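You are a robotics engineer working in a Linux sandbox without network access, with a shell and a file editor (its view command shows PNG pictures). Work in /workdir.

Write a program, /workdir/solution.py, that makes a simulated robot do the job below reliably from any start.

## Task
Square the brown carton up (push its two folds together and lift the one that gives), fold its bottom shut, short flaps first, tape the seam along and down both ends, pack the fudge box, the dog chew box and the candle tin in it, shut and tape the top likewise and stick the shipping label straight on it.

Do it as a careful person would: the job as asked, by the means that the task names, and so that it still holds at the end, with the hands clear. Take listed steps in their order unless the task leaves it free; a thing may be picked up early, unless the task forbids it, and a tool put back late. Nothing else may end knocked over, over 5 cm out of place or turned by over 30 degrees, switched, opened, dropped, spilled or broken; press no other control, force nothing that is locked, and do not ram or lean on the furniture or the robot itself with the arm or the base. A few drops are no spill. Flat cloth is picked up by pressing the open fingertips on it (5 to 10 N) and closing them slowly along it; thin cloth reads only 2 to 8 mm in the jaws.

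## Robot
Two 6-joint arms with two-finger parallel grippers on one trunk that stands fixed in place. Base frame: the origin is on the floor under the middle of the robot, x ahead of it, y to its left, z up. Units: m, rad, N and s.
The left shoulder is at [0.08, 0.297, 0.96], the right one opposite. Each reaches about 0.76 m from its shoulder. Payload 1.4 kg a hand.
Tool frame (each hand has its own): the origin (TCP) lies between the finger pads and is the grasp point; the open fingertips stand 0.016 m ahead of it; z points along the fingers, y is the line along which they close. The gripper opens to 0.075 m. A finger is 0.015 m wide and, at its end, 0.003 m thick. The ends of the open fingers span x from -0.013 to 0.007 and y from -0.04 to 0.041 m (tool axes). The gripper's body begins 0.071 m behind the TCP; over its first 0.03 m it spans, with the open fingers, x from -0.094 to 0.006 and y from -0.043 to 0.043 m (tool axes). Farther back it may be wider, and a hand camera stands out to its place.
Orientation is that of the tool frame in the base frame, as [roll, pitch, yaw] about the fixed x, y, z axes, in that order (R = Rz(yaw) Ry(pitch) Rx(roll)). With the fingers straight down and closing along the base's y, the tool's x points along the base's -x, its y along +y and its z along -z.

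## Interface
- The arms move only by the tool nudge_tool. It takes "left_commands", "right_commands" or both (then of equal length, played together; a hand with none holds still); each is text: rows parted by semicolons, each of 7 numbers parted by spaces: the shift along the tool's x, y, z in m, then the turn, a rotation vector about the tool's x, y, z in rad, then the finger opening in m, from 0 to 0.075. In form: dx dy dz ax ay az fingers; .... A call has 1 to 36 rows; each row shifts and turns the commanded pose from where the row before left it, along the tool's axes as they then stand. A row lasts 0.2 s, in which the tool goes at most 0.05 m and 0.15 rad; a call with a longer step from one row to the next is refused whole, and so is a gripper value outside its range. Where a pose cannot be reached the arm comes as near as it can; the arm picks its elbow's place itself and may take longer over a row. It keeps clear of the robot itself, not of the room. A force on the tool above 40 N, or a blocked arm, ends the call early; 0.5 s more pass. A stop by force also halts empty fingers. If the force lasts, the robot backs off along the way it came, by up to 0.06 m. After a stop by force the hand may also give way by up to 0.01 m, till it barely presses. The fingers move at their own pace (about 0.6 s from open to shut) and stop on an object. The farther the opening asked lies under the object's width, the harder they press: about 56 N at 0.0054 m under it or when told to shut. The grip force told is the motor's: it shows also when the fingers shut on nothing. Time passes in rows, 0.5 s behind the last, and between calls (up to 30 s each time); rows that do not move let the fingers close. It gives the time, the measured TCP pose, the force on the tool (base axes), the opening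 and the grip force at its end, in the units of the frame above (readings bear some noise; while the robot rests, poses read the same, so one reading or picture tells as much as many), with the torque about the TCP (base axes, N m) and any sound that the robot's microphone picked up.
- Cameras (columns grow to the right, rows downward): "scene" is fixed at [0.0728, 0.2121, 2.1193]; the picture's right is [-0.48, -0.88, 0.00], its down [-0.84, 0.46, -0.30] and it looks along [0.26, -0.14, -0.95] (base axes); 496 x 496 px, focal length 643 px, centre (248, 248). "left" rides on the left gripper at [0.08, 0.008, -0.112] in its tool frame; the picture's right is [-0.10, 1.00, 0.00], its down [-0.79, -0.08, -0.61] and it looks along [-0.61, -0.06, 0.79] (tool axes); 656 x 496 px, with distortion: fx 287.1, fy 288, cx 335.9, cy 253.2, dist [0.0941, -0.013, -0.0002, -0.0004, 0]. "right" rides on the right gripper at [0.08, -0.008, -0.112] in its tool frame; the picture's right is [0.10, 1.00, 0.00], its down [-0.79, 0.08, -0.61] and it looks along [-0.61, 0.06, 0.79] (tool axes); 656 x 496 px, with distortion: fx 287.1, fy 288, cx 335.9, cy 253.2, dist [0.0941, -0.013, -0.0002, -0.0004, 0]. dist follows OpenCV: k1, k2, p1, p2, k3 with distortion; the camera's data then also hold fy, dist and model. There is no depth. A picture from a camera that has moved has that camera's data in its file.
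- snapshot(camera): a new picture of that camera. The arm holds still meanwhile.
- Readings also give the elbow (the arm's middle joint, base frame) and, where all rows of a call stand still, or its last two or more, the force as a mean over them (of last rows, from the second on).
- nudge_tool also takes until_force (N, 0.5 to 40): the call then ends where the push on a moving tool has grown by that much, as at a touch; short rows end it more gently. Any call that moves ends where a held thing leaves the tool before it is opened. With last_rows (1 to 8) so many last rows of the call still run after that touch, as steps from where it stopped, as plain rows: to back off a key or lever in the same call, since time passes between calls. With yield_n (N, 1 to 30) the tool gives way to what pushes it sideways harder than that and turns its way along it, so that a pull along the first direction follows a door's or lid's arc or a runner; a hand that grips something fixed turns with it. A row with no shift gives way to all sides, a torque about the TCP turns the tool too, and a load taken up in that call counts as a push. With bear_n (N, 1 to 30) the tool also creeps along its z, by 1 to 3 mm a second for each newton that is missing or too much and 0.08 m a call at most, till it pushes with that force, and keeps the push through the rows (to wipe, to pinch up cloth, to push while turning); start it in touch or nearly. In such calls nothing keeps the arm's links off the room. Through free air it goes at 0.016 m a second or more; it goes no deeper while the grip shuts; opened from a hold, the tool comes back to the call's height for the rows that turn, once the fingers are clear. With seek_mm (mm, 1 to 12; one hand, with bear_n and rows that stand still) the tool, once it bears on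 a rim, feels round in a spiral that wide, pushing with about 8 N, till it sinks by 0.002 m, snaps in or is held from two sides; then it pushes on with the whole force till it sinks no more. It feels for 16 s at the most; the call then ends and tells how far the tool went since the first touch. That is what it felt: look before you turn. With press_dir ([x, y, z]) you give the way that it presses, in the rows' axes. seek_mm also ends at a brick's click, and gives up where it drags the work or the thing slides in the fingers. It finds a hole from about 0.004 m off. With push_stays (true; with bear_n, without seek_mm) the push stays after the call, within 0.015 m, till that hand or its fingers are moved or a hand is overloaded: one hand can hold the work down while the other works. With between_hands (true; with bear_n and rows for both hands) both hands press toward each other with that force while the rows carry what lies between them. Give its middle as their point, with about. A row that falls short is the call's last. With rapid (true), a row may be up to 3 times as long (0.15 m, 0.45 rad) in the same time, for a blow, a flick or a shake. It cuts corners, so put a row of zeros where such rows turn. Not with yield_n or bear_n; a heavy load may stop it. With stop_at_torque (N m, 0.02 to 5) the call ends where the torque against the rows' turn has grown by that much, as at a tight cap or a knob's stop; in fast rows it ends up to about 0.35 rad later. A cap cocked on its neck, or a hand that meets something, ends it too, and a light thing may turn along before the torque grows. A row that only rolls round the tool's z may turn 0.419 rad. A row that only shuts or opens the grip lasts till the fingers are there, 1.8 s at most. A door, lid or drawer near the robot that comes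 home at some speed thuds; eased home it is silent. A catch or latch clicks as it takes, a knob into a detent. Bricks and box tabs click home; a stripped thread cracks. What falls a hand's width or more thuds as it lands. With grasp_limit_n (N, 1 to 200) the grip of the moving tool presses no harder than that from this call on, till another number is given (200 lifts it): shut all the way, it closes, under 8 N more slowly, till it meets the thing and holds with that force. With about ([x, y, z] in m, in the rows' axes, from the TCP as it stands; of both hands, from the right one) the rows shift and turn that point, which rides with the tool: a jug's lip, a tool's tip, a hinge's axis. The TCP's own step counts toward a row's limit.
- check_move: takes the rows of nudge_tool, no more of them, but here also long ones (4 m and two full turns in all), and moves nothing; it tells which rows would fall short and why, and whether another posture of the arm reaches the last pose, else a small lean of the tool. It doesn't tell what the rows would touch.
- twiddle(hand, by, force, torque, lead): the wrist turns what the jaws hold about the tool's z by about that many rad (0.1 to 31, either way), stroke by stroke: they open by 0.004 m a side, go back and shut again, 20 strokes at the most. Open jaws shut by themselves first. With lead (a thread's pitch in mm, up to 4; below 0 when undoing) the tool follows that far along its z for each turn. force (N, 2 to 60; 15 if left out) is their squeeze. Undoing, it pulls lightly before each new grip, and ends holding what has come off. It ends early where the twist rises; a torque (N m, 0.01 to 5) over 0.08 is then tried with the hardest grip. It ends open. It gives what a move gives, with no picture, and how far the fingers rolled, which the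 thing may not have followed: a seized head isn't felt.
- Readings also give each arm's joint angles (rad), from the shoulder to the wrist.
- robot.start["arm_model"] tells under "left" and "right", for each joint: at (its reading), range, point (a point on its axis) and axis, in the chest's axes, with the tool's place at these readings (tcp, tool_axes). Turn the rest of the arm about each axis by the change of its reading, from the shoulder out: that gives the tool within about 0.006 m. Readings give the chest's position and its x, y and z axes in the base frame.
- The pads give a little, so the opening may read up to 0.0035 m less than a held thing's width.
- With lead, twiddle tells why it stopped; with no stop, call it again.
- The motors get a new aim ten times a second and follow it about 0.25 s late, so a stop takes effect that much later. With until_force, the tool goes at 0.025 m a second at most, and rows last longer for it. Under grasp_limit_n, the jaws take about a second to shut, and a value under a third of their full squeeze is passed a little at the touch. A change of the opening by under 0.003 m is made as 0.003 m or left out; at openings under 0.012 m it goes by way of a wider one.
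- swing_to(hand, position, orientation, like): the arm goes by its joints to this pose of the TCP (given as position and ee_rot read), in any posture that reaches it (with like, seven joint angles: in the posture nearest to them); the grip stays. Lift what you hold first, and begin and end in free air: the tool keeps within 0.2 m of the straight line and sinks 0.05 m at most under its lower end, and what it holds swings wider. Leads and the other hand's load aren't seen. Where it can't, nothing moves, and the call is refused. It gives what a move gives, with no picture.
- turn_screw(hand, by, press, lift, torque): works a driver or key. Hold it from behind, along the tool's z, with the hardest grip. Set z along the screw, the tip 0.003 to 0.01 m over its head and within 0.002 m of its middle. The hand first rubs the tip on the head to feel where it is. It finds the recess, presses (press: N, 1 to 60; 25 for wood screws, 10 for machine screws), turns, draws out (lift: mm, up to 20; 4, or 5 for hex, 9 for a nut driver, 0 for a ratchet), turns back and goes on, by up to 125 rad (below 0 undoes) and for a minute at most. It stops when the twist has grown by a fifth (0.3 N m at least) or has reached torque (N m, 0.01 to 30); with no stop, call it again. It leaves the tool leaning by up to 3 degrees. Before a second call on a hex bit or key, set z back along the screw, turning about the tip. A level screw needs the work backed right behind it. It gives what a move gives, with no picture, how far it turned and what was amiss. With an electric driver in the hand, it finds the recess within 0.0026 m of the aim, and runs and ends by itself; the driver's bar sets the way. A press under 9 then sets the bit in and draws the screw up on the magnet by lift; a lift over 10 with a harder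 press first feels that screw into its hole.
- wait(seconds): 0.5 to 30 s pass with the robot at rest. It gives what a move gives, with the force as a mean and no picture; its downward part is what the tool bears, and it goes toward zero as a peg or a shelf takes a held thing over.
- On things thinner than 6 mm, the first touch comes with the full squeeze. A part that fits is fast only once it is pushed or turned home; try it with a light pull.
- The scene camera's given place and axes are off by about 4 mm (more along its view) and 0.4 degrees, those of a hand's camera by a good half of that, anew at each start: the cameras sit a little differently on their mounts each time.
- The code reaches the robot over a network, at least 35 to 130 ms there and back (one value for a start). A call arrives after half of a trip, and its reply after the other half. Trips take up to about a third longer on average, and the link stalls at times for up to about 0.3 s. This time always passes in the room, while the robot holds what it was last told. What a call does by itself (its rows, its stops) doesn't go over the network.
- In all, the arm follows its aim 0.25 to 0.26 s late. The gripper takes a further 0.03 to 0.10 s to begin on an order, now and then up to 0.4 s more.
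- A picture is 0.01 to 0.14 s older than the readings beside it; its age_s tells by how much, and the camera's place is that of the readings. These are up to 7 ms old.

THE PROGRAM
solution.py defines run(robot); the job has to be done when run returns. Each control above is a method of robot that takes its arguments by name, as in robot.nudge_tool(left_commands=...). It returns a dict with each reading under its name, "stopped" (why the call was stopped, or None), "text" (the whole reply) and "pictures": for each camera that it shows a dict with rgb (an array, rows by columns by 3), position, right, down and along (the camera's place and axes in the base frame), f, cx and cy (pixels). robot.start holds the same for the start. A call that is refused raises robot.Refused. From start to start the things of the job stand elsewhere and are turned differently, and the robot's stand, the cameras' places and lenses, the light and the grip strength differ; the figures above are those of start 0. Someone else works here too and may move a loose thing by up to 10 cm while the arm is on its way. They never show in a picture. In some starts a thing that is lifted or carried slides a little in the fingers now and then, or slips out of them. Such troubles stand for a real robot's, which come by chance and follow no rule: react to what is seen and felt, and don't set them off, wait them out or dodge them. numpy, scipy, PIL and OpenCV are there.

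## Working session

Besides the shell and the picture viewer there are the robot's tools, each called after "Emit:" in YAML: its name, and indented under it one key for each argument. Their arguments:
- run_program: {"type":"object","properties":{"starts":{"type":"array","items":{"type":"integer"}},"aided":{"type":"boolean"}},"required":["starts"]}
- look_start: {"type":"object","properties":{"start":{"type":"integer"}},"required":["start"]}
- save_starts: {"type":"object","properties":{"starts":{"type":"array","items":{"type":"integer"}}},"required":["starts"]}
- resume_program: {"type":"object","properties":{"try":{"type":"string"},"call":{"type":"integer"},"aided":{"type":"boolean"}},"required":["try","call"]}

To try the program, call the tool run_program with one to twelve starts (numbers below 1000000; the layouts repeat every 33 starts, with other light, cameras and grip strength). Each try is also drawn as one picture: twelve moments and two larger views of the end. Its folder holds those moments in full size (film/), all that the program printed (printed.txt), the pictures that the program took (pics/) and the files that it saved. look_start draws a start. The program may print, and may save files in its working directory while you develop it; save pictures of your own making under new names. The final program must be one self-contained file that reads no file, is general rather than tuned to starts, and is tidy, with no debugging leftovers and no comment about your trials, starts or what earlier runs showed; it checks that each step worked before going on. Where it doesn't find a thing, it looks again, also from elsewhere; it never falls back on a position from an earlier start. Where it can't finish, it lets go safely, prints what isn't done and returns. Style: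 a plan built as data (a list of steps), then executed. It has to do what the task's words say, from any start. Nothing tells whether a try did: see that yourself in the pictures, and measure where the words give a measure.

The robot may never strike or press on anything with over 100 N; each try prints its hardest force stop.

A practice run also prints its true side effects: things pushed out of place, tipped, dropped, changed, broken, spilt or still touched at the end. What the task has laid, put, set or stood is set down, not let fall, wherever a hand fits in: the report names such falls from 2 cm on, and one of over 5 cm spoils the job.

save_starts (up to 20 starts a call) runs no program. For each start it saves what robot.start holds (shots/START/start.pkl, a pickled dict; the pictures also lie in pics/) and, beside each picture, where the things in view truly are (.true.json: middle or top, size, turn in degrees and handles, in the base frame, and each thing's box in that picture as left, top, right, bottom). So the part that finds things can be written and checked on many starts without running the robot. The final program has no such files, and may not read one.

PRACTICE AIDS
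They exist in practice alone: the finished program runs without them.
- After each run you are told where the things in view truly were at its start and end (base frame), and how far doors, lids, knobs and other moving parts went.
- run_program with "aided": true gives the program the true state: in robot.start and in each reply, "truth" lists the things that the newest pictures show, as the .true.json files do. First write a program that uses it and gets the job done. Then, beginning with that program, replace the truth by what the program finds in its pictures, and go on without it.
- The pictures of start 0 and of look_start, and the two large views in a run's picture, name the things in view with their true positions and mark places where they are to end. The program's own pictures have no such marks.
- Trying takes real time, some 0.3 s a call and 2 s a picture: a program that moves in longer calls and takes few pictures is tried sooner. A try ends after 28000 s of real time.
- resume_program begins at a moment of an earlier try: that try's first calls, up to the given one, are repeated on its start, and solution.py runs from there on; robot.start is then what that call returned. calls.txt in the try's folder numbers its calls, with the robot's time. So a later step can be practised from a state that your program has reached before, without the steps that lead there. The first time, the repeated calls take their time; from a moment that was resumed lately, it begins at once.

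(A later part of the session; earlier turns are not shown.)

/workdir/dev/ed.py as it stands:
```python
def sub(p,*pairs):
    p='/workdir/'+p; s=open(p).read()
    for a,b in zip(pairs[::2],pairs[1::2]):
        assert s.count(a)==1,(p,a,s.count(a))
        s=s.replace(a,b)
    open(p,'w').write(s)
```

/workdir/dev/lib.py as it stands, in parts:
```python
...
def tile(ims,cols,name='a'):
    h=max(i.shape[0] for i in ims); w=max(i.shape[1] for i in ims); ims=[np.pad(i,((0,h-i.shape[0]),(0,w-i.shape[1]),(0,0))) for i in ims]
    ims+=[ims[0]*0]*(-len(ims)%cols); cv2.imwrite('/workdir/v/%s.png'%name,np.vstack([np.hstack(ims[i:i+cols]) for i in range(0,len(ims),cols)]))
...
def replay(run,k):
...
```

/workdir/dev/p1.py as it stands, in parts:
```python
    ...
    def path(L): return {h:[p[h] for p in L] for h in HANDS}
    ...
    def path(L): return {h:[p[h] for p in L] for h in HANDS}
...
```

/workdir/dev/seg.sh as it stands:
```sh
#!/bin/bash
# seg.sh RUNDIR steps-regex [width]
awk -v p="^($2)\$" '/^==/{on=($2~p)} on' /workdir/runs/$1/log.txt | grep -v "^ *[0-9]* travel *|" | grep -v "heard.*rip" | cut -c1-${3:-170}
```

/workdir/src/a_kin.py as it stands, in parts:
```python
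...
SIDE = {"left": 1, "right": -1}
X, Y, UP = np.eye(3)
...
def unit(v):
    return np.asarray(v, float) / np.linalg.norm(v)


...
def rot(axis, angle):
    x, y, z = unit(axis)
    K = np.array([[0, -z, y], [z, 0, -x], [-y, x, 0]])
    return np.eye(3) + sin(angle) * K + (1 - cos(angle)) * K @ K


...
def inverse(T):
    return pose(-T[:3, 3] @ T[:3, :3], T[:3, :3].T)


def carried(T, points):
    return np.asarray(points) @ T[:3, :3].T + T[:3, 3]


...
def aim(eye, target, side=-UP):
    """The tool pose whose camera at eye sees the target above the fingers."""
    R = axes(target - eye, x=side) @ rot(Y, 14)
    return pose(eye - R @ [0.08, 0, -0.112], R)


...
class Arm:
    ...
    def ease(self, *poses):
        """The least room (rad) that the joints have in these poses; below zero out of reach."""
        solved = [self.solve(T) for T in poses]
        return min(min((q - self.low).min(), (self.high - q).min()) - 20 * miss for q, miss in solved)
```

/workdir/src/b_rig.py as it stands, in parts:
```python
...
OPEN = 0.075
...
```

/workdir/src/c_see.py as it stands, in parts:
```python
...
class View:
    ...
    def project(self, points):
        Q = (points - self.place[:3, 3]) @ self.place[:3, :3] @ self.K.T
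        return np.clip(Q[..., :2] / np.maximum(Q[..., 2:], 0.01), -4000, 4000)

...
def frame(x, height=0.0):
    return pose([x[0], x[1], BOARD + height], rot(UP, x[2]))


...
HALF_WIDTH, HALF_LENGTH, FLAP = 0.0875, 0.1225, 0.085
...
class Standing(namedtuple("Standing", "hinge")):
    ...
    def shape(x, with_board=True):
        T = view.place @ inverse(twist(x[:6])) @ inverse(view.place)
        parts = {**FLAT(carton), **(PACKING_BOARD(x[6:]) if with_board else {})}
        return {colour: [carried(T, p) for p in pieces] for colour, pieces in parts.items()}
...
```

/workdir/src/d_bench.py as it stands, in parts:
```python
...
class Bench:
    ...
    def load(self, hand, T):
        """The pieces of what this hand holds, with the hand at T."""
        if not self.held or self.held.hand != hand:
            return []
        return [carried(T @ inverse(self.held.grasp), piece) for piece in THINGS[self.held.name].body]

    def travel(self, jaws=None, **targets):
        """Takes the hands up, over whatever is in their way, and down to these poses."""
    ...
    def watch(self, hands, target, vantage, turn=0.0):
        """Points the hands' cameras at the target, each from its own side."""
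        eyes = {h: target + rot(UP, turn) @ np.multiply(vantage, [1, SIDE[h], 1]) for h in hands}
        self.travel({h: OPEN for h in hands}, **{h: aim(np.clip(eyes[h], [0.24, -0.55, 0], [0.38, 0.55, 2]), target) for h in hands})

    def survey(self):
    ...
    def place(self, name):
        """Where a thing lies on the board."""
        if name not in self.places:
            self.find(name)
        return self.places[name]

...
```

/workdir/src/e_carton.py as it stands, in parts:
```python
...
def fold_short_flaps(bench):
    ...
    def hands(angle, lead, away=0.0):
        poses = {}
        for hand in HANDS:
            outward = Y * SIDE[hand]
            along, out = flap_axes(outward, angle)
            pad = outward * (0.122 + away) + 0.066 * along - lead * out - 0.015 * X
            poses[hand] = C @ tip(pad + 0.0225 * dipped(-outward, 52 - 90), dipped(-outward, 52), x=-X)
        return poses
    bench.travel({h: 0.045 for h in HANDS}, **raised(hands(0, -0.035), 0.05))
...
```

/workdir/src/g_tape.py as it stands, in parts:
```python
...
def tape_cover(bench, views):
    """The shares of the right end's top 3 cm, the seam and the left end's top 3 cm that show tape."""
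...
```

```bash
cd /workdir && ls runs | tail -30 && dev/seg.sh 093_start14 9 200 | grep -E "tape_s|heard|tape_cover" | head -24; echo; dev/seg.sh 093_start13 9 200 | grep -E "tape_s|heard|tape_cover" | head -24; cat dev/lib.py; cat dev/t51.py
```

```text
091_start7
092_start7
093_start10
093_start12
093_start13
093_start14
093_start2
093_start33
093_start4
093_start40
093_start5
093_start6
093_start8
093_start9
094_start6
095_start14
096_start4
096_start5
097_start15
097_start16
097_start17
097_start18
097_start19
097_start20
097_start21
097_start22
097_start23
097_start24
097_start26
097_start29
   155 tape_s true(-3,-158,-52 th-22) mine(0,-170,-37 th-19) |r e2,-4,-24 w22 z1072
   156 tape_s true(5,-139,-41 th-19) mine(2,-136,-38 th-20) |r e28,-26,-20 w22 z1071
   157 tape_s true(5,-139,-27 th-18) mine(3,-136,-23 th-19) |r e28,-25,-19 w22 z1086
   158 tape_s true(7,-138,-19 th-18) mine(5,-136,-14 th-18) |r e31,-25,-24 w22 z1097
   159 tape_s true(5,-140,-9 th-16) mine(4,-136,-4 th-17) |r e31,-26,-24 w22 z1109
   160 tape_s true(6,-132,7 th-16) mine(5,-127,11 th-17) |r e28,-22,-19 w22 z1123
   161 tape_s true(4,-73,19 th-25) mine(-3,-74,24 th-25) |r e8,-4,-29 w22 z1121
   162 tape_s true(1,-87,14 th-3) mine(-2,-90,14 th-3) |r e-8,3,-4 w22 z1141
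   163 tape_s true(1,-57,14 th6) mine(0,-55,14 th6) |r e0,-2,-1 w22 z1145
   164 tape_s true(1,-56,13 th6) mine(0,-55,14 th6) |l e0,-1,-2 w55 z975
   165 tape_s true(0,-54,13 th5) mine(-1,-55,14 th6) |l e26,-32,71 w0 z938
   166 tape_s true(1,83,14 th38) mine(2,85,14 th37) |l e26,-33,71 w0 z938 |r e1,-1,3 w22 z1123
   167 tape_s true(-1,106,15 th45) mine(-1,111,14 th43) |l e26,-33,71 w0 z938 |r e2,-2,1 w22 z1111
   168 tape_s true(-1,142,-2 th53) mine(-4,145,-2 th51) |l e26,-33,71 w0 z938 |r e-4,1,-22 w22 z1079
   169 tape_s true(0,135,-7 th54) mine(-2,132,-7 th53) |l e27,-37,74 w0 z938 |r e-18,19,-14 w22 z1071
   170 tape_s true(1,135,-18 th53) mine(-1,132,-18 th53) |l e27,-37,74 w0 z938 |r e-18,19,-11 w22 z1061
   171 tape_s true(2,134,-38 th53) mine(-1,132,-38 th52) |l e27,-37,74 w0 z938 |r e-18,19,-10 w22 z1041
   heard 172 snap
   172 tape_s C[390,-184,884 y-35 t90] true(1,136,-43 th38) mine(0,132,-41 th37) |l e25,-36,73 w0 z938 |r e-19,16,-22 w22 z1068
   173 tape_s C[389,-184,884 y-35 t90] true(-5,173,49 th11) mine(-8,170,55 th11) |l e21,-34,71 w0 z938 |r e-5,-1,-37 w22 z1186
   174 tape_s true(7,-178,13 th-8) mine(8,-201,62 th-2) |l e21,-34,71 w0 z938 |r e-1,-2,-16 w22 z1192
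   175 tape_s true(10,-184,31 th-5) mine(6,-196,51 th-4) |l e0,-1,-6 w0 z992
  tape_cover [1. 1. 1.]

   170 tape_s true(-4,-169,-41 th-20) mine(-3,-171,-36 th-20) |r e2,-7,-25 w22 z1075
   171 tape_s true(2,-138,-43 th-19) mine(2,-136,-38 th-20) |r e28,-27,-19 w22 z1073
   172 tape_s true(2,-139,-33 th-19) mine(2,-136,-27 th-20) |r e28,-27,-23 w22 z1084
   173 tape_s true(5,-138,-21 th-17) mine(4,-136,-15 th-18) |r e30,-26,-24 w22 z1099
   174 tape_s C[384,-180,884 y-36 t90] true(5,-139,-8 th-16) mine(3,-136,-2 th-17) |r e29,-26,-21 w22 z1114
   175 tape_s true(5,-136,2 th-16) mine(4,-134,6 th-16) |r e30,-26,-21 w22 z1122
   176 tape_s true(-1,-74,23 th-25) mine(-6,-74,27 th-25) |r e6,-6,-24 w22 z1128
   177 tape_s true(-1,-90,13 th-2) mine(-3,-92,15 th-2) |r e-6,2,-2 w22 z1145
   178 tape_s true(-1,-58,13 th7) mine(0,-58,16 th6) |r e2,-3,1 w22 z1150
   179 tape_s true(-3,-56,14 th6) mine(0,-57,16 th6) |l e0,-2,0 w55 z977
   180 tape_s true(-2,-57,13 th7) mine(0,-57,16 th6) |l e26,-33,72 w0 z939
   181 tape_s true(3,81,15 th39) mine(1,83,16 th37) |l e25,-33,72 w0 z939 |r e2,-3,5 w22 z1127
   182 tape_s true(0,106,15 th45) mine(-1,109,15 th44) |l e25,-33,72 w0 z939 |r e2,-4,2 w22 z1114
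   183 tape_s true(0,142,-2 th53) mine(-4,145,-2 th51) |l e25,-33,72 w0 z939 |r e-2,0,-21 w22 z1082
   184 tape_s C[385,-180,884 y-36 t90] true(1,136,-8 th54) mine(-3,132,-6 th53) |l e26,-37,74 w0 z938 |r e-19,19,-14 w22 z1074
   185 tape_s true(3,135,-18 th54) mine(-2,132,-16 th52) |l e25,-37,74 w0 z938 |r e-19,19,-10 w22 z1064
   186 tape_s true(2,136,-39 th53) mine(-1,132,-36 th52) |l e25,-37,74 w0 z938 |r e-18,19,-10 w22 z1044
   heard 187 snap
   187 tape_s true(4,137,-44 th38) mine(1,132,-40 th37) |l e24,-36,74 w0 z938 |r e-19,17,-22 w22 z1071
   188 tape_s true(-9,174,52 th11) mine(-8,170,57 th10) |l e20,-35,71 w0 z939 |r e-3,-1,-37 w22 z1191
   189 tape_s true(-3,-183,36 th-7) mine(0,-193,50 th-5) |l e20,-35,71 w0 z939 |r e3,-2,-31 w22 z1179
   190 tape_s true(-3,-187,48 th-5) mine(1,-194,55 th-5) |l e-1,-1,-2 w0 z997
  tape_cover [1. 1. 1.]
import sys; sys.path.insert(0,'/workdir/src')
from h_plan import *
import pickle,glob,time
np.set_printoptions(precision=1,suppress=True,linewidth=170)
S0=pickle.load(open('/workdir/shots/0/start.pkl','rb')); MODEL={h:Arm(S0,h) for h in HANDS}
def reading(r,h): return pose(r[h+'_position'],Rotation.from_euler('xyz',r[h+'_ee_rot']).as_matrix())
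def joints(r,h): return MODEL[h].ik(reading(r,h),np.array(r[h+'_joint angles'])[JOINTS],slack=.35)[0]
def camera_of(f): return {'l':'left','r':'right','s':'scene'}[f.split('/')[-1][2]]
def mask(v,cam,r,ARM=MODEL):
    for h in HANDS:
        q=joints(r,h); P=hand_pieces(ARM[h].fk(q),r[h+'_width'])
        v.free=v.without(P[:3] if h==cam else P+link_pieces(ARM[h],q)).free
    if cam!='scene': v.free[335:]=0
def draw(v,rgb,shape,x,scale=1):
    im=cv2.undistort(rgb['rgb'],v.K,np.array(rgb.get('dist',np.zeros(5))))[...,::-1].copy(); im[v.free==0]//=2
    for c,pieces in shape(x).items():
        mix,n,d,hit=edges(v,c,pieces,3); uv=mix@v.project(np.vstack(pieces))
        for p,k,e in zip(uv,hit,d): cv2.circle(im,tuple(int(round(a)) for a in p),1,(0,255,0) if k and abs(e)<1.5 else (255,0,255),-1)
    return cv2.resize(im,None,fx=scale,fy=scale,interpolation=cv2.INTER_AREA)
def tile(ims,cols,name='a'):
    h=max(i.shape[0] for i in ims); w=max(i.shape[1] for i in ims); ims=[np.pad(i,((0,h-i.shape[0]),(0,w-i.shape[1]),(0,0))) for i in ims]
    ims+=[ims[0]*0]*(-len(ims)%cols); cv2.imwrite('/workdir/v/%s.png'%name,np.vstack([np.hstack(ims[i:i+cols]) for i in range(0,len(ims),cols)]))
def calibrated(s):
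    SG,c,b,cal,C,B,grey=pickle.load(open('/tmp/sg%d.pkl'%s,'rb')); return cal,C,B,grey
def loadview(f,cal,grey):
    d=pickle.load(open(f,'rb')); cam=camera_of(f); v=View(d['pic'],grey.get(cam))
    v.place=cal.place(cam,v.place,None if cam=='scene' else joints(d['last'],cam)); mask(v,cam,d['last'],cal.arm); v.pic=d['pic']; v.truth={t['name']:t for t in d['truth'] or []}; v.last=d['last']; v.cam=cam
    return v
class NoRobot:
    start=S0; n=0
def replay(run,k):
    D=sorted(glob.glob("/workdir/runs/%s*"%run))[0]; L=pickle.load(open(D+'/looks.pkl','rb'))[k]; d=L['state']; b=Bench(NoRobot())
    def arms(X):
        out={h:Arm.__new__(Arm) for h in X}
        for h in X: vars(out[h]).update(X[h],low=MODEL[h].low,high=MODEL[h].high)
        return out
    b.rig.model,b.rig.arm=arms(d['model']),arms(d['arm']); b.calibration=Calibration(b.rig.model); b.calibration.arm=arms(d['carm']); b.calibration.mount=d['mount']
    vars(b.rig).update(d['rig']); vars(b).update(d['bench']); b.shape={'flat':FLAT,'lying':lying}.get(d['shape']) or Standing(d['shape']); V=[]
    for m in L['views']:
        pic=dict(m['pic'],rgb=cv2.imread('%s/%03d%s.png'%(D,m['n'],m['cam'][0]))[...,::-1].copy())
        v=b.develop(Shot(m['cam'],View(pic,b.grey[m['cam']]),m['joints'],m['widths'])); v.pic=pic; V.append(v)
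    b.truth=d['truth']; b.G=d['G']
    return b,V,L
def show(b,V,shape=None,x=None,scale=.7,cols=3):
    return [draw(v.without(b.bodies()) if shape is None else v,v.pic,shape or b.shape,b.carton if x is None else x,scale) for v in V]
def checkpoint(run,k):
    D=sorted(glob.glob("/workdir/runs/%s*"%run),key=len)[0]; d=pickle.load(open(D+'/ck.pkl','rb'))[k]; b=Bench(NoRobot())
    def arms(X):
        out={h:Arm.__new__(Arm) for h in X}
        for h in X: vars(out[h]).update(X[h],low=MODEL[h].low,high=MODEL[h].high)
        return out
    b.rig.model,b.rig.arm=arms(d['model']),arms(d['arm']); b.calibration=Calibration(b.rig.model); b.calibration.arm=arms(d['carm']); b.calibration.mount=d['mount']
    vars(b.rig).update(d['rig']); vars(b).update(d['bench']); b.shape={'flat':FLAT,'lying':lying}.get(d['shape']) or Standing(d['shape']); b.truth=d['truth']
    return b
def dry(b,show=True):
    """moves only update the goal; prints joint rows"""
    def move(step=0.04, turn=7.8, jaws=None, rest=0, grasp_limit=None, **paths):
        r=b.rig; r.opening.update(jaws or {}); rows=r.trace({h: p if isinstance(p, list) else [p] for h, p in paths.items()}, step, turn)
        for h in rows:
            if show is True or show==h:
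                print(h,len(rows[h]),'rows'); print(np.round(np.degrees(rows[h][::max(1,len(rows[h])//8)]+rows[h][-1:])).astype(int))
            r.goal[h]=rows[h][-1]; r.sent[h]=r.model[h].fk(r.goal[h])
    b.rig.move=move; b.rig.joints=lambda h:b.rig.goal[h]
from lib import *
np.set_printoptions(precision=2)
for D in sorted(glob.glob('/workdir/runs/08[79]*')):
  run=D.split('/')[-1]
  for k,L in enumerate(pickle.load(open(D+'/looks.pkl','rb'))):
    if L['kind']!='tape': continue
    b,V,L=replay(run,k); C=frame(b.carton,b.shape.hinge+.002); down = np.outer(np.linspace(-0.03, -0.004, 8), UP); s=''
    for (points,normal),view in zip([(down - HALF_LENGTH * Y, -Y), (np.outer(np.linspace(-0.115, 0.115, 40), Y), UP), (down + HALF_LENGTH * Y, Y)],(V[1],V[2],V[0])):
        px=view.project(carried(C, points[:, None] + np.outer([-0.06, -0.012, 0.012, 0.06], X))); t=view.read(view.tint,px)
        s+=' | card %s tape %s'%(np.median(t[:,[0,3]].reshape(-1,2),0),np.median(t[:,1:3].reshape(-1,2),0))
    print(run,k,s,np.round(tape_cover(b,V),2))
```

```bash
cd /workdir/dev && cat > t56.py <<'E'
from lib import *
import sys
ims=[]
for run in sys.argv[1:]:
  D=sorted(glob.glob('/workdir/runs/%s*'%run),key=len)[0]
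  for k,L in enumerate(pickle.load(open(D+'/looks.pkl','rb'))):
    if L['kind']!='tape': continue
    b,V,L=replay(run,k); C=frame(b.carton,b.shape.hinge+.002); down = np.outer(np.linspace(-0.03, -0.004, 8), UP)
    print(run,k,np.round(tape_cover(b,V),2),[np.round(v.place[:3,3],2) for v in V],[round(float(unit(carried(inverse(C), v.place[:3, 3]) - (down - HALF_LENGTH * Y).mean(0)) @ -Y),2) for v in V])
    for v in V[:2]:
        im=cv2.undistort(v.pic['rgb'],v.K,np.array(v.pic.get('dist',np.zeros(5))))[...,::-1].copy(); im[v.free==0]//=2
        for pts in (down-HALF_LENGTH*Y,down+HALF_LENGTH*Y):
            for p in v.project(carried(C, pts[:, None] + np.outer([-0.06, -0.012, 0.012, 0.06], X))).reshape(-1,2): cv2.circle(im,tuple(int(a) for a in p),1,(255,0,0),-1)
        ims.append(im)
    break
tile(ims,2)
E
python3 t56.py 097_start17 093_start13
```

```text
097_start17 20 [0. 1. 1.] [array([0.2, 0.2, 1.1]), array([ 0.4, -0.5,  1.1]), array([ 0.2, -0.1,  1.7])] [-0.87, 0.03, -0.35]
093_start13 23 [1. 1. 1.] [array([0.2, 0.2, 1.1]), array([ 0.5, -0.5,  1.1]), array([0.3, 0.3, 1.8])] [-0.88, 0.35, -0.46]
```

View /workdir/v/a.png

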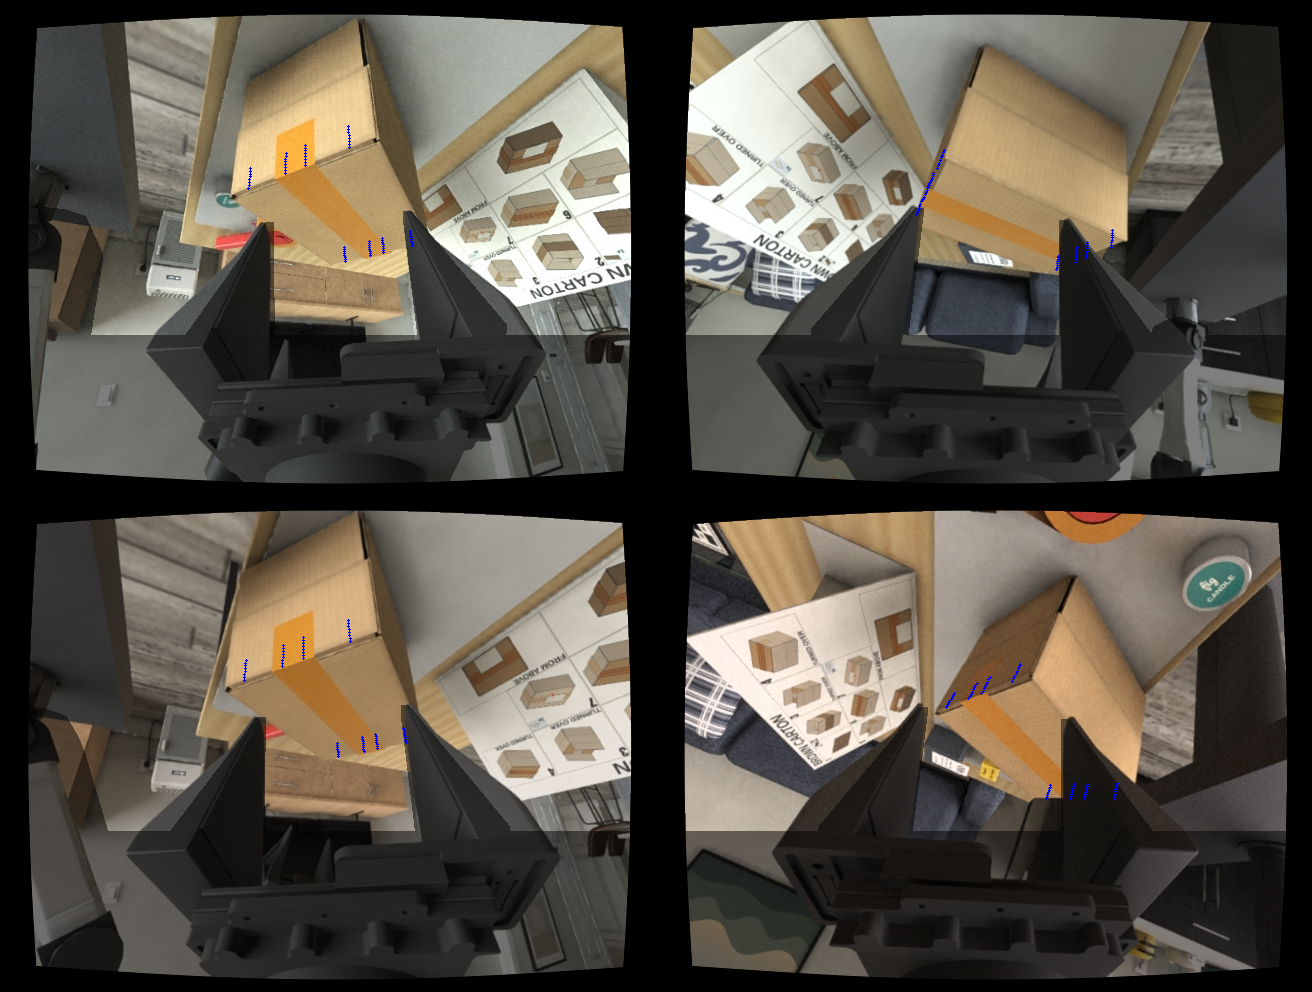

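```bash
cd /workdir && python3 - <<'E'
import sys; sys.path.insert(0,'dev')
from ed import sub
sub('src/d_bench.py','''        eyes = {h: target + rot(UP, turn) @ np.multiply(vantage, [1, SIDE[h], 1]) for h in hands}
        self.travel({h: OPEN for h in hands}, **{h: aim(np.clip(eyes[h], [0.24, -0.55, 0], [0.38, 0.55, 2]), target) for h in hands})
''','''        poses = {}
        for hand in hands:
            eye = target + rot(UP, turn) @ np.multiply(vantage, [1, SIDE[hand], 1])
            choices = [aim(np.clip(eye, [0.24, -0.55, 0], [ahead, 0.55, 2]), target) for ahead in (0.54, 0.48, 0.43, 0.38)]
            poses[hand] = next((T for T in choices if self.rig.ease(hand, T) > 0), choices[-1])
        self.travel({h: OPEN for h in hands}, **poses)
''')
E
dev/seg.sh 097_start19 "1|2" 220 | head -60; dev/seg.sh 097_start15 "2" 220 | head -40
```

```text
== 1 make room
  #5 dog 537,326,56 s0.98 d0.3 err 1,2,0
   34 pick |l e-1,-1,4 w75 z771
   35 pick Do[542,322,768 y-124 t0] |l e-1,-1,0 w54 z767
   36 carry Do[525,357,780 y176 t1] |l e-6,-1,-7 w54 z780
   37 set_do Do[528,358,768 y175 t0] |l e-3,0,2 w54 z767
   38 set_do |l e-2,1,2 w73 z767
   39 set_do |l e-2,0,-4 w73 z848
  #6 dog 525,361,-5 s0.95 d0.3 err 2,2,0
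  carry dog chew box 525,361,-5
  #7 can 525,-269,0 s0.47 d0.5 err -1,-1,0
   43 pick |r e0,-1,4 w75 z770
   44 pick Ti[532,-270,768 y77 t0] |r e0,-1,3 w54 z769
   45 carry Ti[448,-314,782 y78 t1] |r e-1,3,-3 w54 z783
   46 set_do Ti[451,-315,768 y78 t0] |r e1,1,4 w54 z768
   47 set_do |r e2,1,4 w73 z768
   48 set_do |r e-2,1,-3 w73 z848
  #8 can 442,-316,0 s0.52 d0.5 err -1,-3,0
  carry candle tin 441,-318,0
   49 END t86 cpu2
== 2 square the carton up
  #9 carton 530,-2,5 s0.77 d0.4 err -1,0,0
   54 square |l e1,0,5 w0 z751 |r e0,-2,4 w0 z750
   55 square C[529,83,750 y-85 t0] |l e2,18,5 w0 z751 |r e4,-19,5 w0 z751
   56 square C[528,96,805 y-85 t28] |r e2,-23,0 w0 z942
   57 square C[531,96,804 y-85 t27] |r e9,-45,16 w0 z937
   58 square C[534,96,803 y-84 t26] |r e16,-66,15 w0 z934
   59 square C[536,97,804 y-83 t27] |r e21,-83,22 w0 z939
   60 square C[538,99,806 y-82 t28] |r e30,-98,31 w0 z944
  TROUBLE a move was cut short: stopped in row 2 (right hand): the arm was blocked (hand on something outside); the commanded pose is now the measured one
   61 square C[544,84,750 y-80 t0] |r e0,0,0 w0 z946
   62 let_go C[546,70,750 y-80 t0] |l e3,9,11 w35 z763 |r e1,4,-1 w35 z946
   63 let_go |l e0,15,3 w35 z825 |r e1,0,-4 w35 z1017
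  #10 carton 554,-13,10 s0.88 d0.4 err -1,-1,0
   71 travel rt=0 |l e1,-2,3 w0 z839 |r e-2,-1,-6 w0 z830
  #11 carton 555,-12,10 s0.74 d0.4 err 0,0,1
   75 square |l e0,-1,5 w0 z752 |r e-1,-2,6 w0 z752
   76 square |l e0,16,5 w0 z751 |r e6,-20,6 w0 z752
   77 square C[544,83,806 y-79 t28] |r e6,-24,1 w0 z944
   78 square C[548,84,805 y-78 t27] |r e18,-43,20 w0 z942
   79 square C[551,84,805 y-78 t27] |r e28,-61,22 w0 z942
   80 square C[553,86,807 y-76 t29] |r e38,-75,31 w0 z949
   81 square C[555,88,809 y-75 t30] |r e46,-89,42 w0 z956
  TROUBLE a move was cut short: stopped in row 3 (right hand): the arm was blocked (hand on something outside); the commanded pose is now the measured one
   82 square C[565,71,759 y-73 t3] bb=1 lb=1 lt=1 |r e0,0,0 w0 z968
   83 let_go C[567,61,750 y-72 t0] bb=0 lb=0 lt=0 |l e3,7,11 w35 z763 |r e-3,3,-4 w35 z963
   84 let_go |l e0,14,5 w35 z827 |r e-2,0,-4 w35 z1034
  #12 carton 586,-21,17 s0.85 d0.4 err -1,-2,0
  #13 carton 588,-21,18 s0.67 d0.4 err 0,-2,0
   96 square |l e1,0,5 w0 z752 |r e1,-1,7 w0 z755
   97 square C[567,59,750 y-72 t0] |l e0,18,5 w0 z751 |r e10,-18,7 w0 z754
   98 square C[563,71,805 y-72 t27] |r e9,-24,-1 w0 z943
   99 square C[567,73,805 y-72 t28] |r e21,-40,21 w0 z944
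   100 square C[572,75,806 y-72 t28] |r e30,-56,26 w0 z948
   101 square C[573,77,809 y-71 t29] |r e41,-69,36 w0 z955
  TROUBLE a move was cut short: stopped in row 4 (right hand): the arm was blocked (hand on something outside); the commanded pose is now the measured one
   102 square C[584,60,750 y-69 t0] bb=1 lb=1 lt=1 |r e0,0,0 w0 z973
   103 let_go C[586,56,750 y-69 t0] |l e5,9,11 w35 z763 |r e-1,2,-1 w35 z971
   104 let_go |l e2,16,4 w35 z826 |r e-1,-2,-12 w35 z1029
  #14 carton 609,-24,21 s0.84 d0.4 err -1,-1,0
== 2 square the carton up
  #7 carton 519,-139,0 s0.75 d0.4 err -1,1,0
   45 square rt=0 W=2 |l e3,1,6 w0 z752 |r e2,-2,4 w0 z750
   46 square C[523,-62,750 y-90 t0] |l e5,14,6 w0 z752 |r e5,-25,4 w0 z750
   47 square C[524,-48,807 y-91 t29] |r e3,-24,5 w0 z946
   48 square C[525,-50,802 y-91 t26] |r e5,-52,10 w0 z930
   49 square C[525,-50,803 y-91 t27] |r e5,-71,14 w0 z933
   50 square C[526,-48,807 y-90 t28] |r e8,-85,27 w0 z943
   51 square C[527,-47,807 y-90 t29] |r e11,-102,33 w0 z946
  TROUBLE a move was cut short: stopped in row 1 (right hand): the arm was blocked (hand on something outside); the commanded pose is now the measured one
   52 square C[529,-63,750 y-90 t0] W=35 |r e0,0,0 w0 z932
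   53 let_go C[530,-83,750 y-90 t0] W=18 |l e5,7,11 w35 z764 |r e1,1,3 w35 z935
   54 let_go |l e4,11,4 w35 z827 |r e0,1,2 w35 z1012
  #8 carton 527,-164,0 s0.48 d0.5 err 0,-1,0
  #9 carton FAIL 528,-159,0 s0.32 d0.8 err 1,4,0
  #10 carton 528,-162,0 s0.47 d0.8 err 0,1,0
   70 square |l e0,-1,6 w0 z752 |r e1,0,5 w0 z751
   71 square C[530,-85,750 y-90 t0] |l e4,14,6 w0 z752 |r e4,-21,4 w0 z750
   72 square C[529,-92,776 y-91 t12] W=46 |r e-1,-4,-4 w0 z937
   73 square C[529,-95,760 y-91 t5] W=63 |r e-1,-7,-2 w0 z918
   74 square C[529,-95,757 y-91 t3] W=73 |r e-1,-8,0 w0 z919
   75 square C[529,-95,755 y-91 t2] W=82 |r e1,-8,2 w0 z918
   76 square C[528,-95,752 y-91 t1] W=90 |r e-1,-8,2 w0 z914
   77 square C[529,-96,751 y-91 t0] W=98 |r e0,-8,3 w0 z909
   78 square C[528,-91,751 y-90 t0] W=97 |l e1,1,-7 w0 z753
   79 square C[486,-162,750 y-90 t0] W=95 |l e0,11,-7 w0 z753 |r e1,-4,-2 w0 z905
   80 overbe C[487,-168,751 y-91 t1] |l e2,6,-4 w0 z753 |r e0,-4,-1 w0 z908
   81 overbe C[490,-179,755 y-89 t3] W=132 |r e3,-16,5 w0 z879
   83 overbe C[489,-177,750 y-90 t0] W=87 |r e0,1,1 w0 z931
   84 overbe |l e1,-1,-1 w0 z837
  #11 carton 486,-176,0,87 s0.64 d0.4 err 0,-4,1,0
   88 END t148 cpu2
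```

```bash
cd /workdir && cat dev/wrap.py | head -150; cat dev/mk.sh
```

```text
# ================= dev wrapper
import pickle, glob, traceback, time
_log = open('log.txt', 'w')
def log(*a): print(*a, file=_log, flush=True)
def ints(v, k=1): return ','.join('%d' % round(x) for x in np.asarray(v, float) * k)
TRUTH, CK, LOOKS, PICS, DEV = {}, {}, [], {}, dict(G=np.eye(4), prev={}, B=None, pending=[])
class Proxy:
    def __init__(s, robot): s.r, s.Refused, s.start, s.n = robot, robot.Refused, dict(robot.start), 0
    def __getattr__(s, name):
        f = getattr(s.r, name)
        def call(**kw):
            s.n += 1; r = f(**kw)
            for t in r.get('truth') or []: TRUTH[t['name']] = t
            if name == 'snapshot':
                p = r['pictures'][kw['camera']]; cv2.imwrite('%03d%s.png' % (s.n, kw['camera'][0]), p['rgb'][..., ::-1])
                PICS[s.n] = {k: v for k, v in p.items() if k != 'rgb'}
            elif r.get('heard') and (VERBOSE or 'rip' not in str(r['heard'])): log('   heard', s.n, str(r['heard'])[:60])
            return r
        return call
def dump(b):
    r = b.rig
    return copy.deepcopy(dict(model={h: vars(a) for h, a in r.model.items()}, arm={h: vars(a) for h, a in r.arm.items()}, carm={h: vars(a) for h, a in b.calibration.arm.items()}, mount=b.calibration.mount,
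        rig={k: v for k, v in vars(r).items() if k not in ('robot', 'reply', 'model', 'arm')}, shape='flat' if b.shape is FLAT else 'lying' if b.shape is lying else b.shape.hinge,
        bench={k: v for k, v in vars(b).items() if k not in ('rig', 'calibration', 'shape')}, n=r.robot.n, truth=TRUTH, G=DEV['G']))
def restore(b, d):
    def arms(D):
        out = {h: Arm.__new__(Arm) for h in D}
        for h in D: vars(out[h]).update(D[h], low=b.rig.model[h].low, high=b.rig.model[h].high)
        return out
    b.rig.model, b.rig.arm = arms(d['model']), arms(d['arm']); b.calibration = Calibration(b.rig.model); b.calibration.arm = arms(d['carm']); b.calibration.mount = d['mount']
    vars(b.rig).update(d['rig']); vars(b).update(copy.deepcopy(d['bench'])); b.way_back = {}; b.shape = {'flat': FLAT, 'lying': lying}.get(d['shape']) or Standing(d['shape'])
    b.rig.robot.n = d['n']; TRUTH.update(d['truth']); DEV['G'] = d['G']
def mapped(p, h):
    return np.r_[carried(DEV['G'], p)[:2], h + heading_of(DEV['G'][:3, 0])]
def true_carton(shape):
    t = TRUTH.get('brown carton')
    if not t: return None
    c, u = np.array(t['centre']), level(t['yaw']); fw = np.cross(UP, u); now = lambda n: TRUTH.get('brown carton ' + n, {}).get('now', np.nan); W = now('right wall')
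    if shape is FLAT: return mapped(c + u * .085, t['yaw'] + 90)
    if shape is lying: return np.r_[mapped(c, t['yaw'] + 90), W]
    inv = shape.hinge == INVERTED; end = ' bottom flap' if inv else ' top flap'
    return np.r_[mapped(c + (u * cos(W) + fw * sin(W)) * .085 * (1 if inv else -1), t['yaw'] + 90), W if inv else 180 - W, [now(n + end) for n in (('left', 'front', 'right', 'back') if inv else ('left', 'back', 'right', 'front'))]]
def scaled(x): return ints(np.nan_to_num(np.asarray(x) * np.r_[1000, 1000, np.ones(len(x) - 2)], nan=999))
def wrapm(cls, name):
    def deco(f):
        old = getattr(cls, name); setattr(cls, name, lambda self, *a, **k: f(old, self, *a, **k))
    return deco
@wrapm(Bench, 'shoot')
def _(old, b, cam):
    s = old(b, cam); s.view.meta = dict(n=b.rig.robot.n, cam=cam, joints=s.joints, widths=s.widths, pic=PICS[b.rig.robot.n]); return s
_refine = refine
def refine(views, *a, **k):
    DEV['fit'] = f = _refine(views, *a, **k); return f
def record(b, kind, views, arg):
    LOOKS.append(dict(kind=kind, arg=arg, state=dump(b), views=[v.meta for v in views])); pickle.dump(LOOKS, open('looks.pkl', 'wb'))
@wrapm(Bench, 'fit_carton')
def _(old, b, views, *a):
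    record(b, 'carton', views, a); ok = old(b, views, *a); f = DEV['fit']; t = true_carton(b.shape)
    log('  #%d carton%s' % (len(LOOKS) - 1, '' if ok else ' FAIL'), scaled(f.x), 's%.2f d%.1f' % (f.support, doubt(f) * 1000), *(['err', scaled(f.x - t)] if t is not None else [])); return ok
@wrapm(Bench, 'spot')
def _(old, b, name, views, *a):
    record(b, 'thing', views, name); ok = old(b, name, views, *a); f = DEV['fit']; t = TRUTH.get('red tape gun' if name == GUN else name); e = []
    if t: e = f.x - mapped(t['centre'], t['yaw'] + 90 * (name == LABEL)); e[2] = wrap(e[2], 180) * (name != TIN); e = ['err', scaled(e)]
    log('  #%d %s%s' % (len(LOOKS) - 1, name[:3], '' if ok else ' FAIL'), scaled(f.x), 's%.2f d%.1f' % (f.support, doubt(f) * 1000), *e); return ok
@wrapm(Calibration, 'solve')
def _(old, c, S, carton, board):
    out = old(c, S, carton, board); DEV['G'] = np.eye(4); t = true_carton(FLAT)
    if t is not None: DEV['G'] = frame(out[0]) @ inverse(frame(t))
    log('  calib', scaled(out[0]), scaled(out[1]), 'mis', ints(out[2]), 'sup', ints([s.fit.support for s in S], 10), 'gauge', t is not None and scaled(out[0] - t)); return out
def state(b, tag):
    def changed(key, text):
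        if DEV['prev'].get(key) == text: return ''
        DEV['prev'][key] = text; return ' ' + key + text
    s = '   %d %s' % (b.rig.robot.n, tag)
    for key, n in (('C', 'brown carton'), ('G', 'red tape gun'), ('L', LABEL), ('Fu', FUDGE), ('Do', CHEWS), ('Ti', TIN)):
        c = TRUTH.get(n)
        if c: s += changed(key, '[%s y%.0f t%s]' % (ints(c['centre'], 1000), c.get('yaw'), c.get('tilt')))
    for n, t in sorted(TRUTH.items(), key=lambda a: a[0].split()[::-1]):
        if 'now' in t and 'back wall' not in n and 'left wall' not in n:
            w = n.split()[2:]; s += changed(''.join(x[0] for x in w[:2]) if len(w) == 3 else 'W', '=%d' % round(t['now']))
    return s
def roller(b):
    t = TRUTH.get('red tape gun'); x = true_carton(b.shape)
    if not t or not b.held: return ''
    C = inverse(frame(x, b.shape.hinge + .002)) @ DEV['G']; c, h = carried(C, t['centre']), carried(C, t['handles'][0]); d = c - h
    th = np.degrees(np.arctan2(-d[1], -d[2])) - 10.1; R = rolling(0, 0, th)[:3, :3]; yaw = np.degrees(np.arctan2(d[0], np.hypot(d[1], d[2])))
    p = c + R @ (ROLLER * [1, 1, 0]) + X * d[0] * 1.45
    G = inverse(frame(b.carton, b.shape.hinge + .002)) @ b.rig.at('right') @ inverse(b.held.grasp)
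    return ' true(%s th%.0f) mine(%s th%.0f)' % (ints(p, 1000), th, ints(carried(G, ROLLER), 1000), np.degrees(np.arctan2(-G[1, 0], -G[2, 0])))
@wrapm(Rig, 'move')
def _(old, r, *a, **k):
    try: old(r, *a, **k)
    finally:
        if DEV['step'] in VERBOSE or 'all' in VERBOSE:
            f = [f for f in traceback.extract_stack() if f.name not in ('_', '<lambda>', 'grip', 'settle')][-1]; s = state(DEV['B'], f.name[:6])
            for h in HANDS:
                if h in k: s += ' |%s e%s w%.0f' % (h[0], ints(r.at(h)[:3, 3] - r.aimed(h)[:3, 3], 1000), r.width(h) * 1000) + ' z%.0f' % (r.fingertips(h)[2] * 1000)
            log(s.split(' G[')[0].split(' |')[0] + roller(DEV['B']) + ' |' + ' |'.join(s.split(' |')[1:]) if f.name == 'tape_seam' else s)
def spy(name, show):
    old = globals()[name]
    def f(*a, **k):
        out = old(*a, **k); log('  ' + name, show(out, *a)); return out
    globals()[name] = f
spy('tape_cover', lambda o, b, v: (record(b, 'tape', v, None), np.round(o, 2))[1])
spy('carry', lambda o, b, n, g, t: n + ' ' + scaled(t))
spy('take_gun', lambda o, b: ints(DEV['fit'].x, 1000) + ' s%.2f' % DEV['fit'].support)
spy('check_label', lambda o, b, *a: scaled(DEV['fit'].x) + ' s%.2f' % DEV['fit'].support)
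_Trouble_init = Trouble.__init__
def _ti(s, m): log('  TROUBLE', str(m)[:230]); _Trouble_init(s, m)
Trouble.__init__ = _ti
_perform, _Bench, _run = perform, Bench.__init__, run
def _init(b, robot):
    if RESUME:
        s0 = pickle.load(open('/workdir/shots/0/start.pkl', 'rb')); robot.start['arm_model'] = s0['arm_model']; robot.start['chest position'] = s0['chest position']
    _Bench(b, robot); DEV['B'] = b
    for t in robot.start.get('truth') or []: TRUTH[t['name']] = t
    if RESUME: restore(b, pickle.load(open(sorted(glob.glob('/workdir/runs/%s*/ck.pkl' % RESUME), key=len)[0], 'rb'))[FIRST - 1])
Bench.__init__ = _init
class Done(Exception): pass
def perform(b, step):
    k = DEV['k'] = DEV.get('k', -1) + 1; DEV['step'] = k
    if k < FIRST: return None
    if k > LAST: raise Done()
    t0 = time.process_time(); log('== %d %s' % (k, step.words)); out = _perform(b, step)
    log(state(b, 'END t%.0f cpu%.0f' % (b.rig.reply['clock'], time.process_time() - t0)))
    CK[k] = dump(b); pickle.dump(CK, open('ck.pkl', 'wb')); return out
def run(robot):
    try: _run(Proxy(robot))
    except Done: pass
    except Exception: log(traceback.format_exc()[-900:])
#!/bin/bash
# mk.sh final | mk.sh RUN|- FIRST LAST "[verbose steps]" [extra.py]
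cd /workdir
python3 - "$@" <<'P'
import sys,glob,re,pickle
src=''
for f in sorted(glob.glob('src/*.py')):
    t=re.sub(r'^from \w+ import \*\n\s*','',open(f).read()); src+=('\n\n' if src else '')+t
a=sys.argv[1:]
if a[0]!='final':
    src+='\nRESUME,FIRST,LAST,VERBOSE=%r,%s,%s,%s\n'%(None if a[0]=='-' else a[0],a[1],a[2],a[3] if len(a)>3 else '[]')+open('dev/wrap.py').read()
    if len(a)>4: src+=open(a[4]).read()
    if a[0]!='-':
        d=sorted(glob.glob('runs/%s*'%a[0]))[0]; print(d[5:],'call',pickle.load(open(d+'/ck.pkl','rb'))[int(a[1])-1]['n'])
open('solution.py','w').write(src); compile(src,'s','exec'); print(src.count('\n'),'lines')
P
```

```bash
cd /workdir && for d in runs/093_* runs/097_*; do n=$(basename $d); echo -n "$n: "; dev/seg.sh $n 2 220 | awk '/#[0-9]+ carton/{if(!c){c=$3}} /square/{ if(match($0,/\|r e[-0-9,]+/)){s=substr($0,RSTART+4,RLENGTH-4); split(s,a,","); l=sqrt(a[1]^2+a[2]^2+a[3]^2); if(l>m && !t){m=l;ms=s}} } /TROUBLE/{t=1} END{printf "carton %s maxlag %.0f (%s) %s\n",c,m,ms,t?"TROUBLE":""}'; done; sed -n 1,12p runs/097_start15/calls.txt | cut -c1-200; grep -n "^ *5[0-2]\b" runs/097_start15/calls.txt | cut -c1-400
```

```text
093_start10: carton 516,-41,0 maxlag 127 (45,-112,40) 
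093_start12: carton 514,-164,1 maxlag 105 (10,-99,32) 
093_start13: carton 464,-16,-1 maxlag 108 (-3,-104,30) 
093_start14: carton 415,-136,0 maxlag 83 (6,-80,21) 
093_start2: carton 438,-67,1 maxlag 94 (0,-91,23) 
093_start33: carton 462,-59,1 maxlag 104 (4,-100,28) 
093_start4: carton 431,-33,0 maxlag 91 (-9,-88,20) 
093_start40: carton 518,-38,0 maxlag 124 (31,-115,33) 
093_start5: carton 368,-27,1 maxlag 90 (-10,-88,18) 
093_start6: carton 459,-131,-1 maxlag 95 (7,-91,27) 
093_start8: carton 405,-117,12 maxlag 89 (33,-79,24) 
093_start9: carton 474,27,0 maxlag 132 (77,-104,28) TROUBLE
097_start15: carton 519,-139,0 maxlag 108 (11,-102,33) TROUBLE
097_start16: carton 366,-55,0 maxlag 91 (-10,-89,18) 
097_start17: carton 436,-108,4 maxlag 86 (14,-81,25) 
097_start18: carton 421,2,1 maxlag 109 (-6,-105,29) 
097_start19: carton 530,-2,5 maxlag 107 (30,-98,31) TROUBLE
097_start20: carton 426,-141,0 maxlag 89 (8,-86,23) 
097_start21: carton 474,-190,0 maxlag 103 (14,-97,32) 
097_start22: carton 474,-149,1 maxlag 103 (12,-98,31) 
097_start23: carton 479,16,0 maxlag 108 (14,-103,28) 
097_start24: carton 442,-66,1 maxlag 91 (-1,-89,20) 
097_start26: carton 426,-117,1 maxlag 90 (8,-86,25) 
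097_start29: carton 427,-27,1 maxlag 97 (-8,-94,24) 
1 3.0 s nudge_tool
2 3.8 s swing_to
3 4.6 s swing_to
4 4.6 s snapshot
5 10.2 s nudge_tool
6 10.2 s snapshot
7 12.5 s nudge_tool
8 12.6 s snapshot
9 15.0 s nudge_tool
10 15.0 s snapshot
11 17.1 s nudge_tool
12 17.1 s snapshot
50:50 84.3 s nudge_tool
51:51 85.1 s nudge_tool
52:52 86.4 s nudge_tool
```

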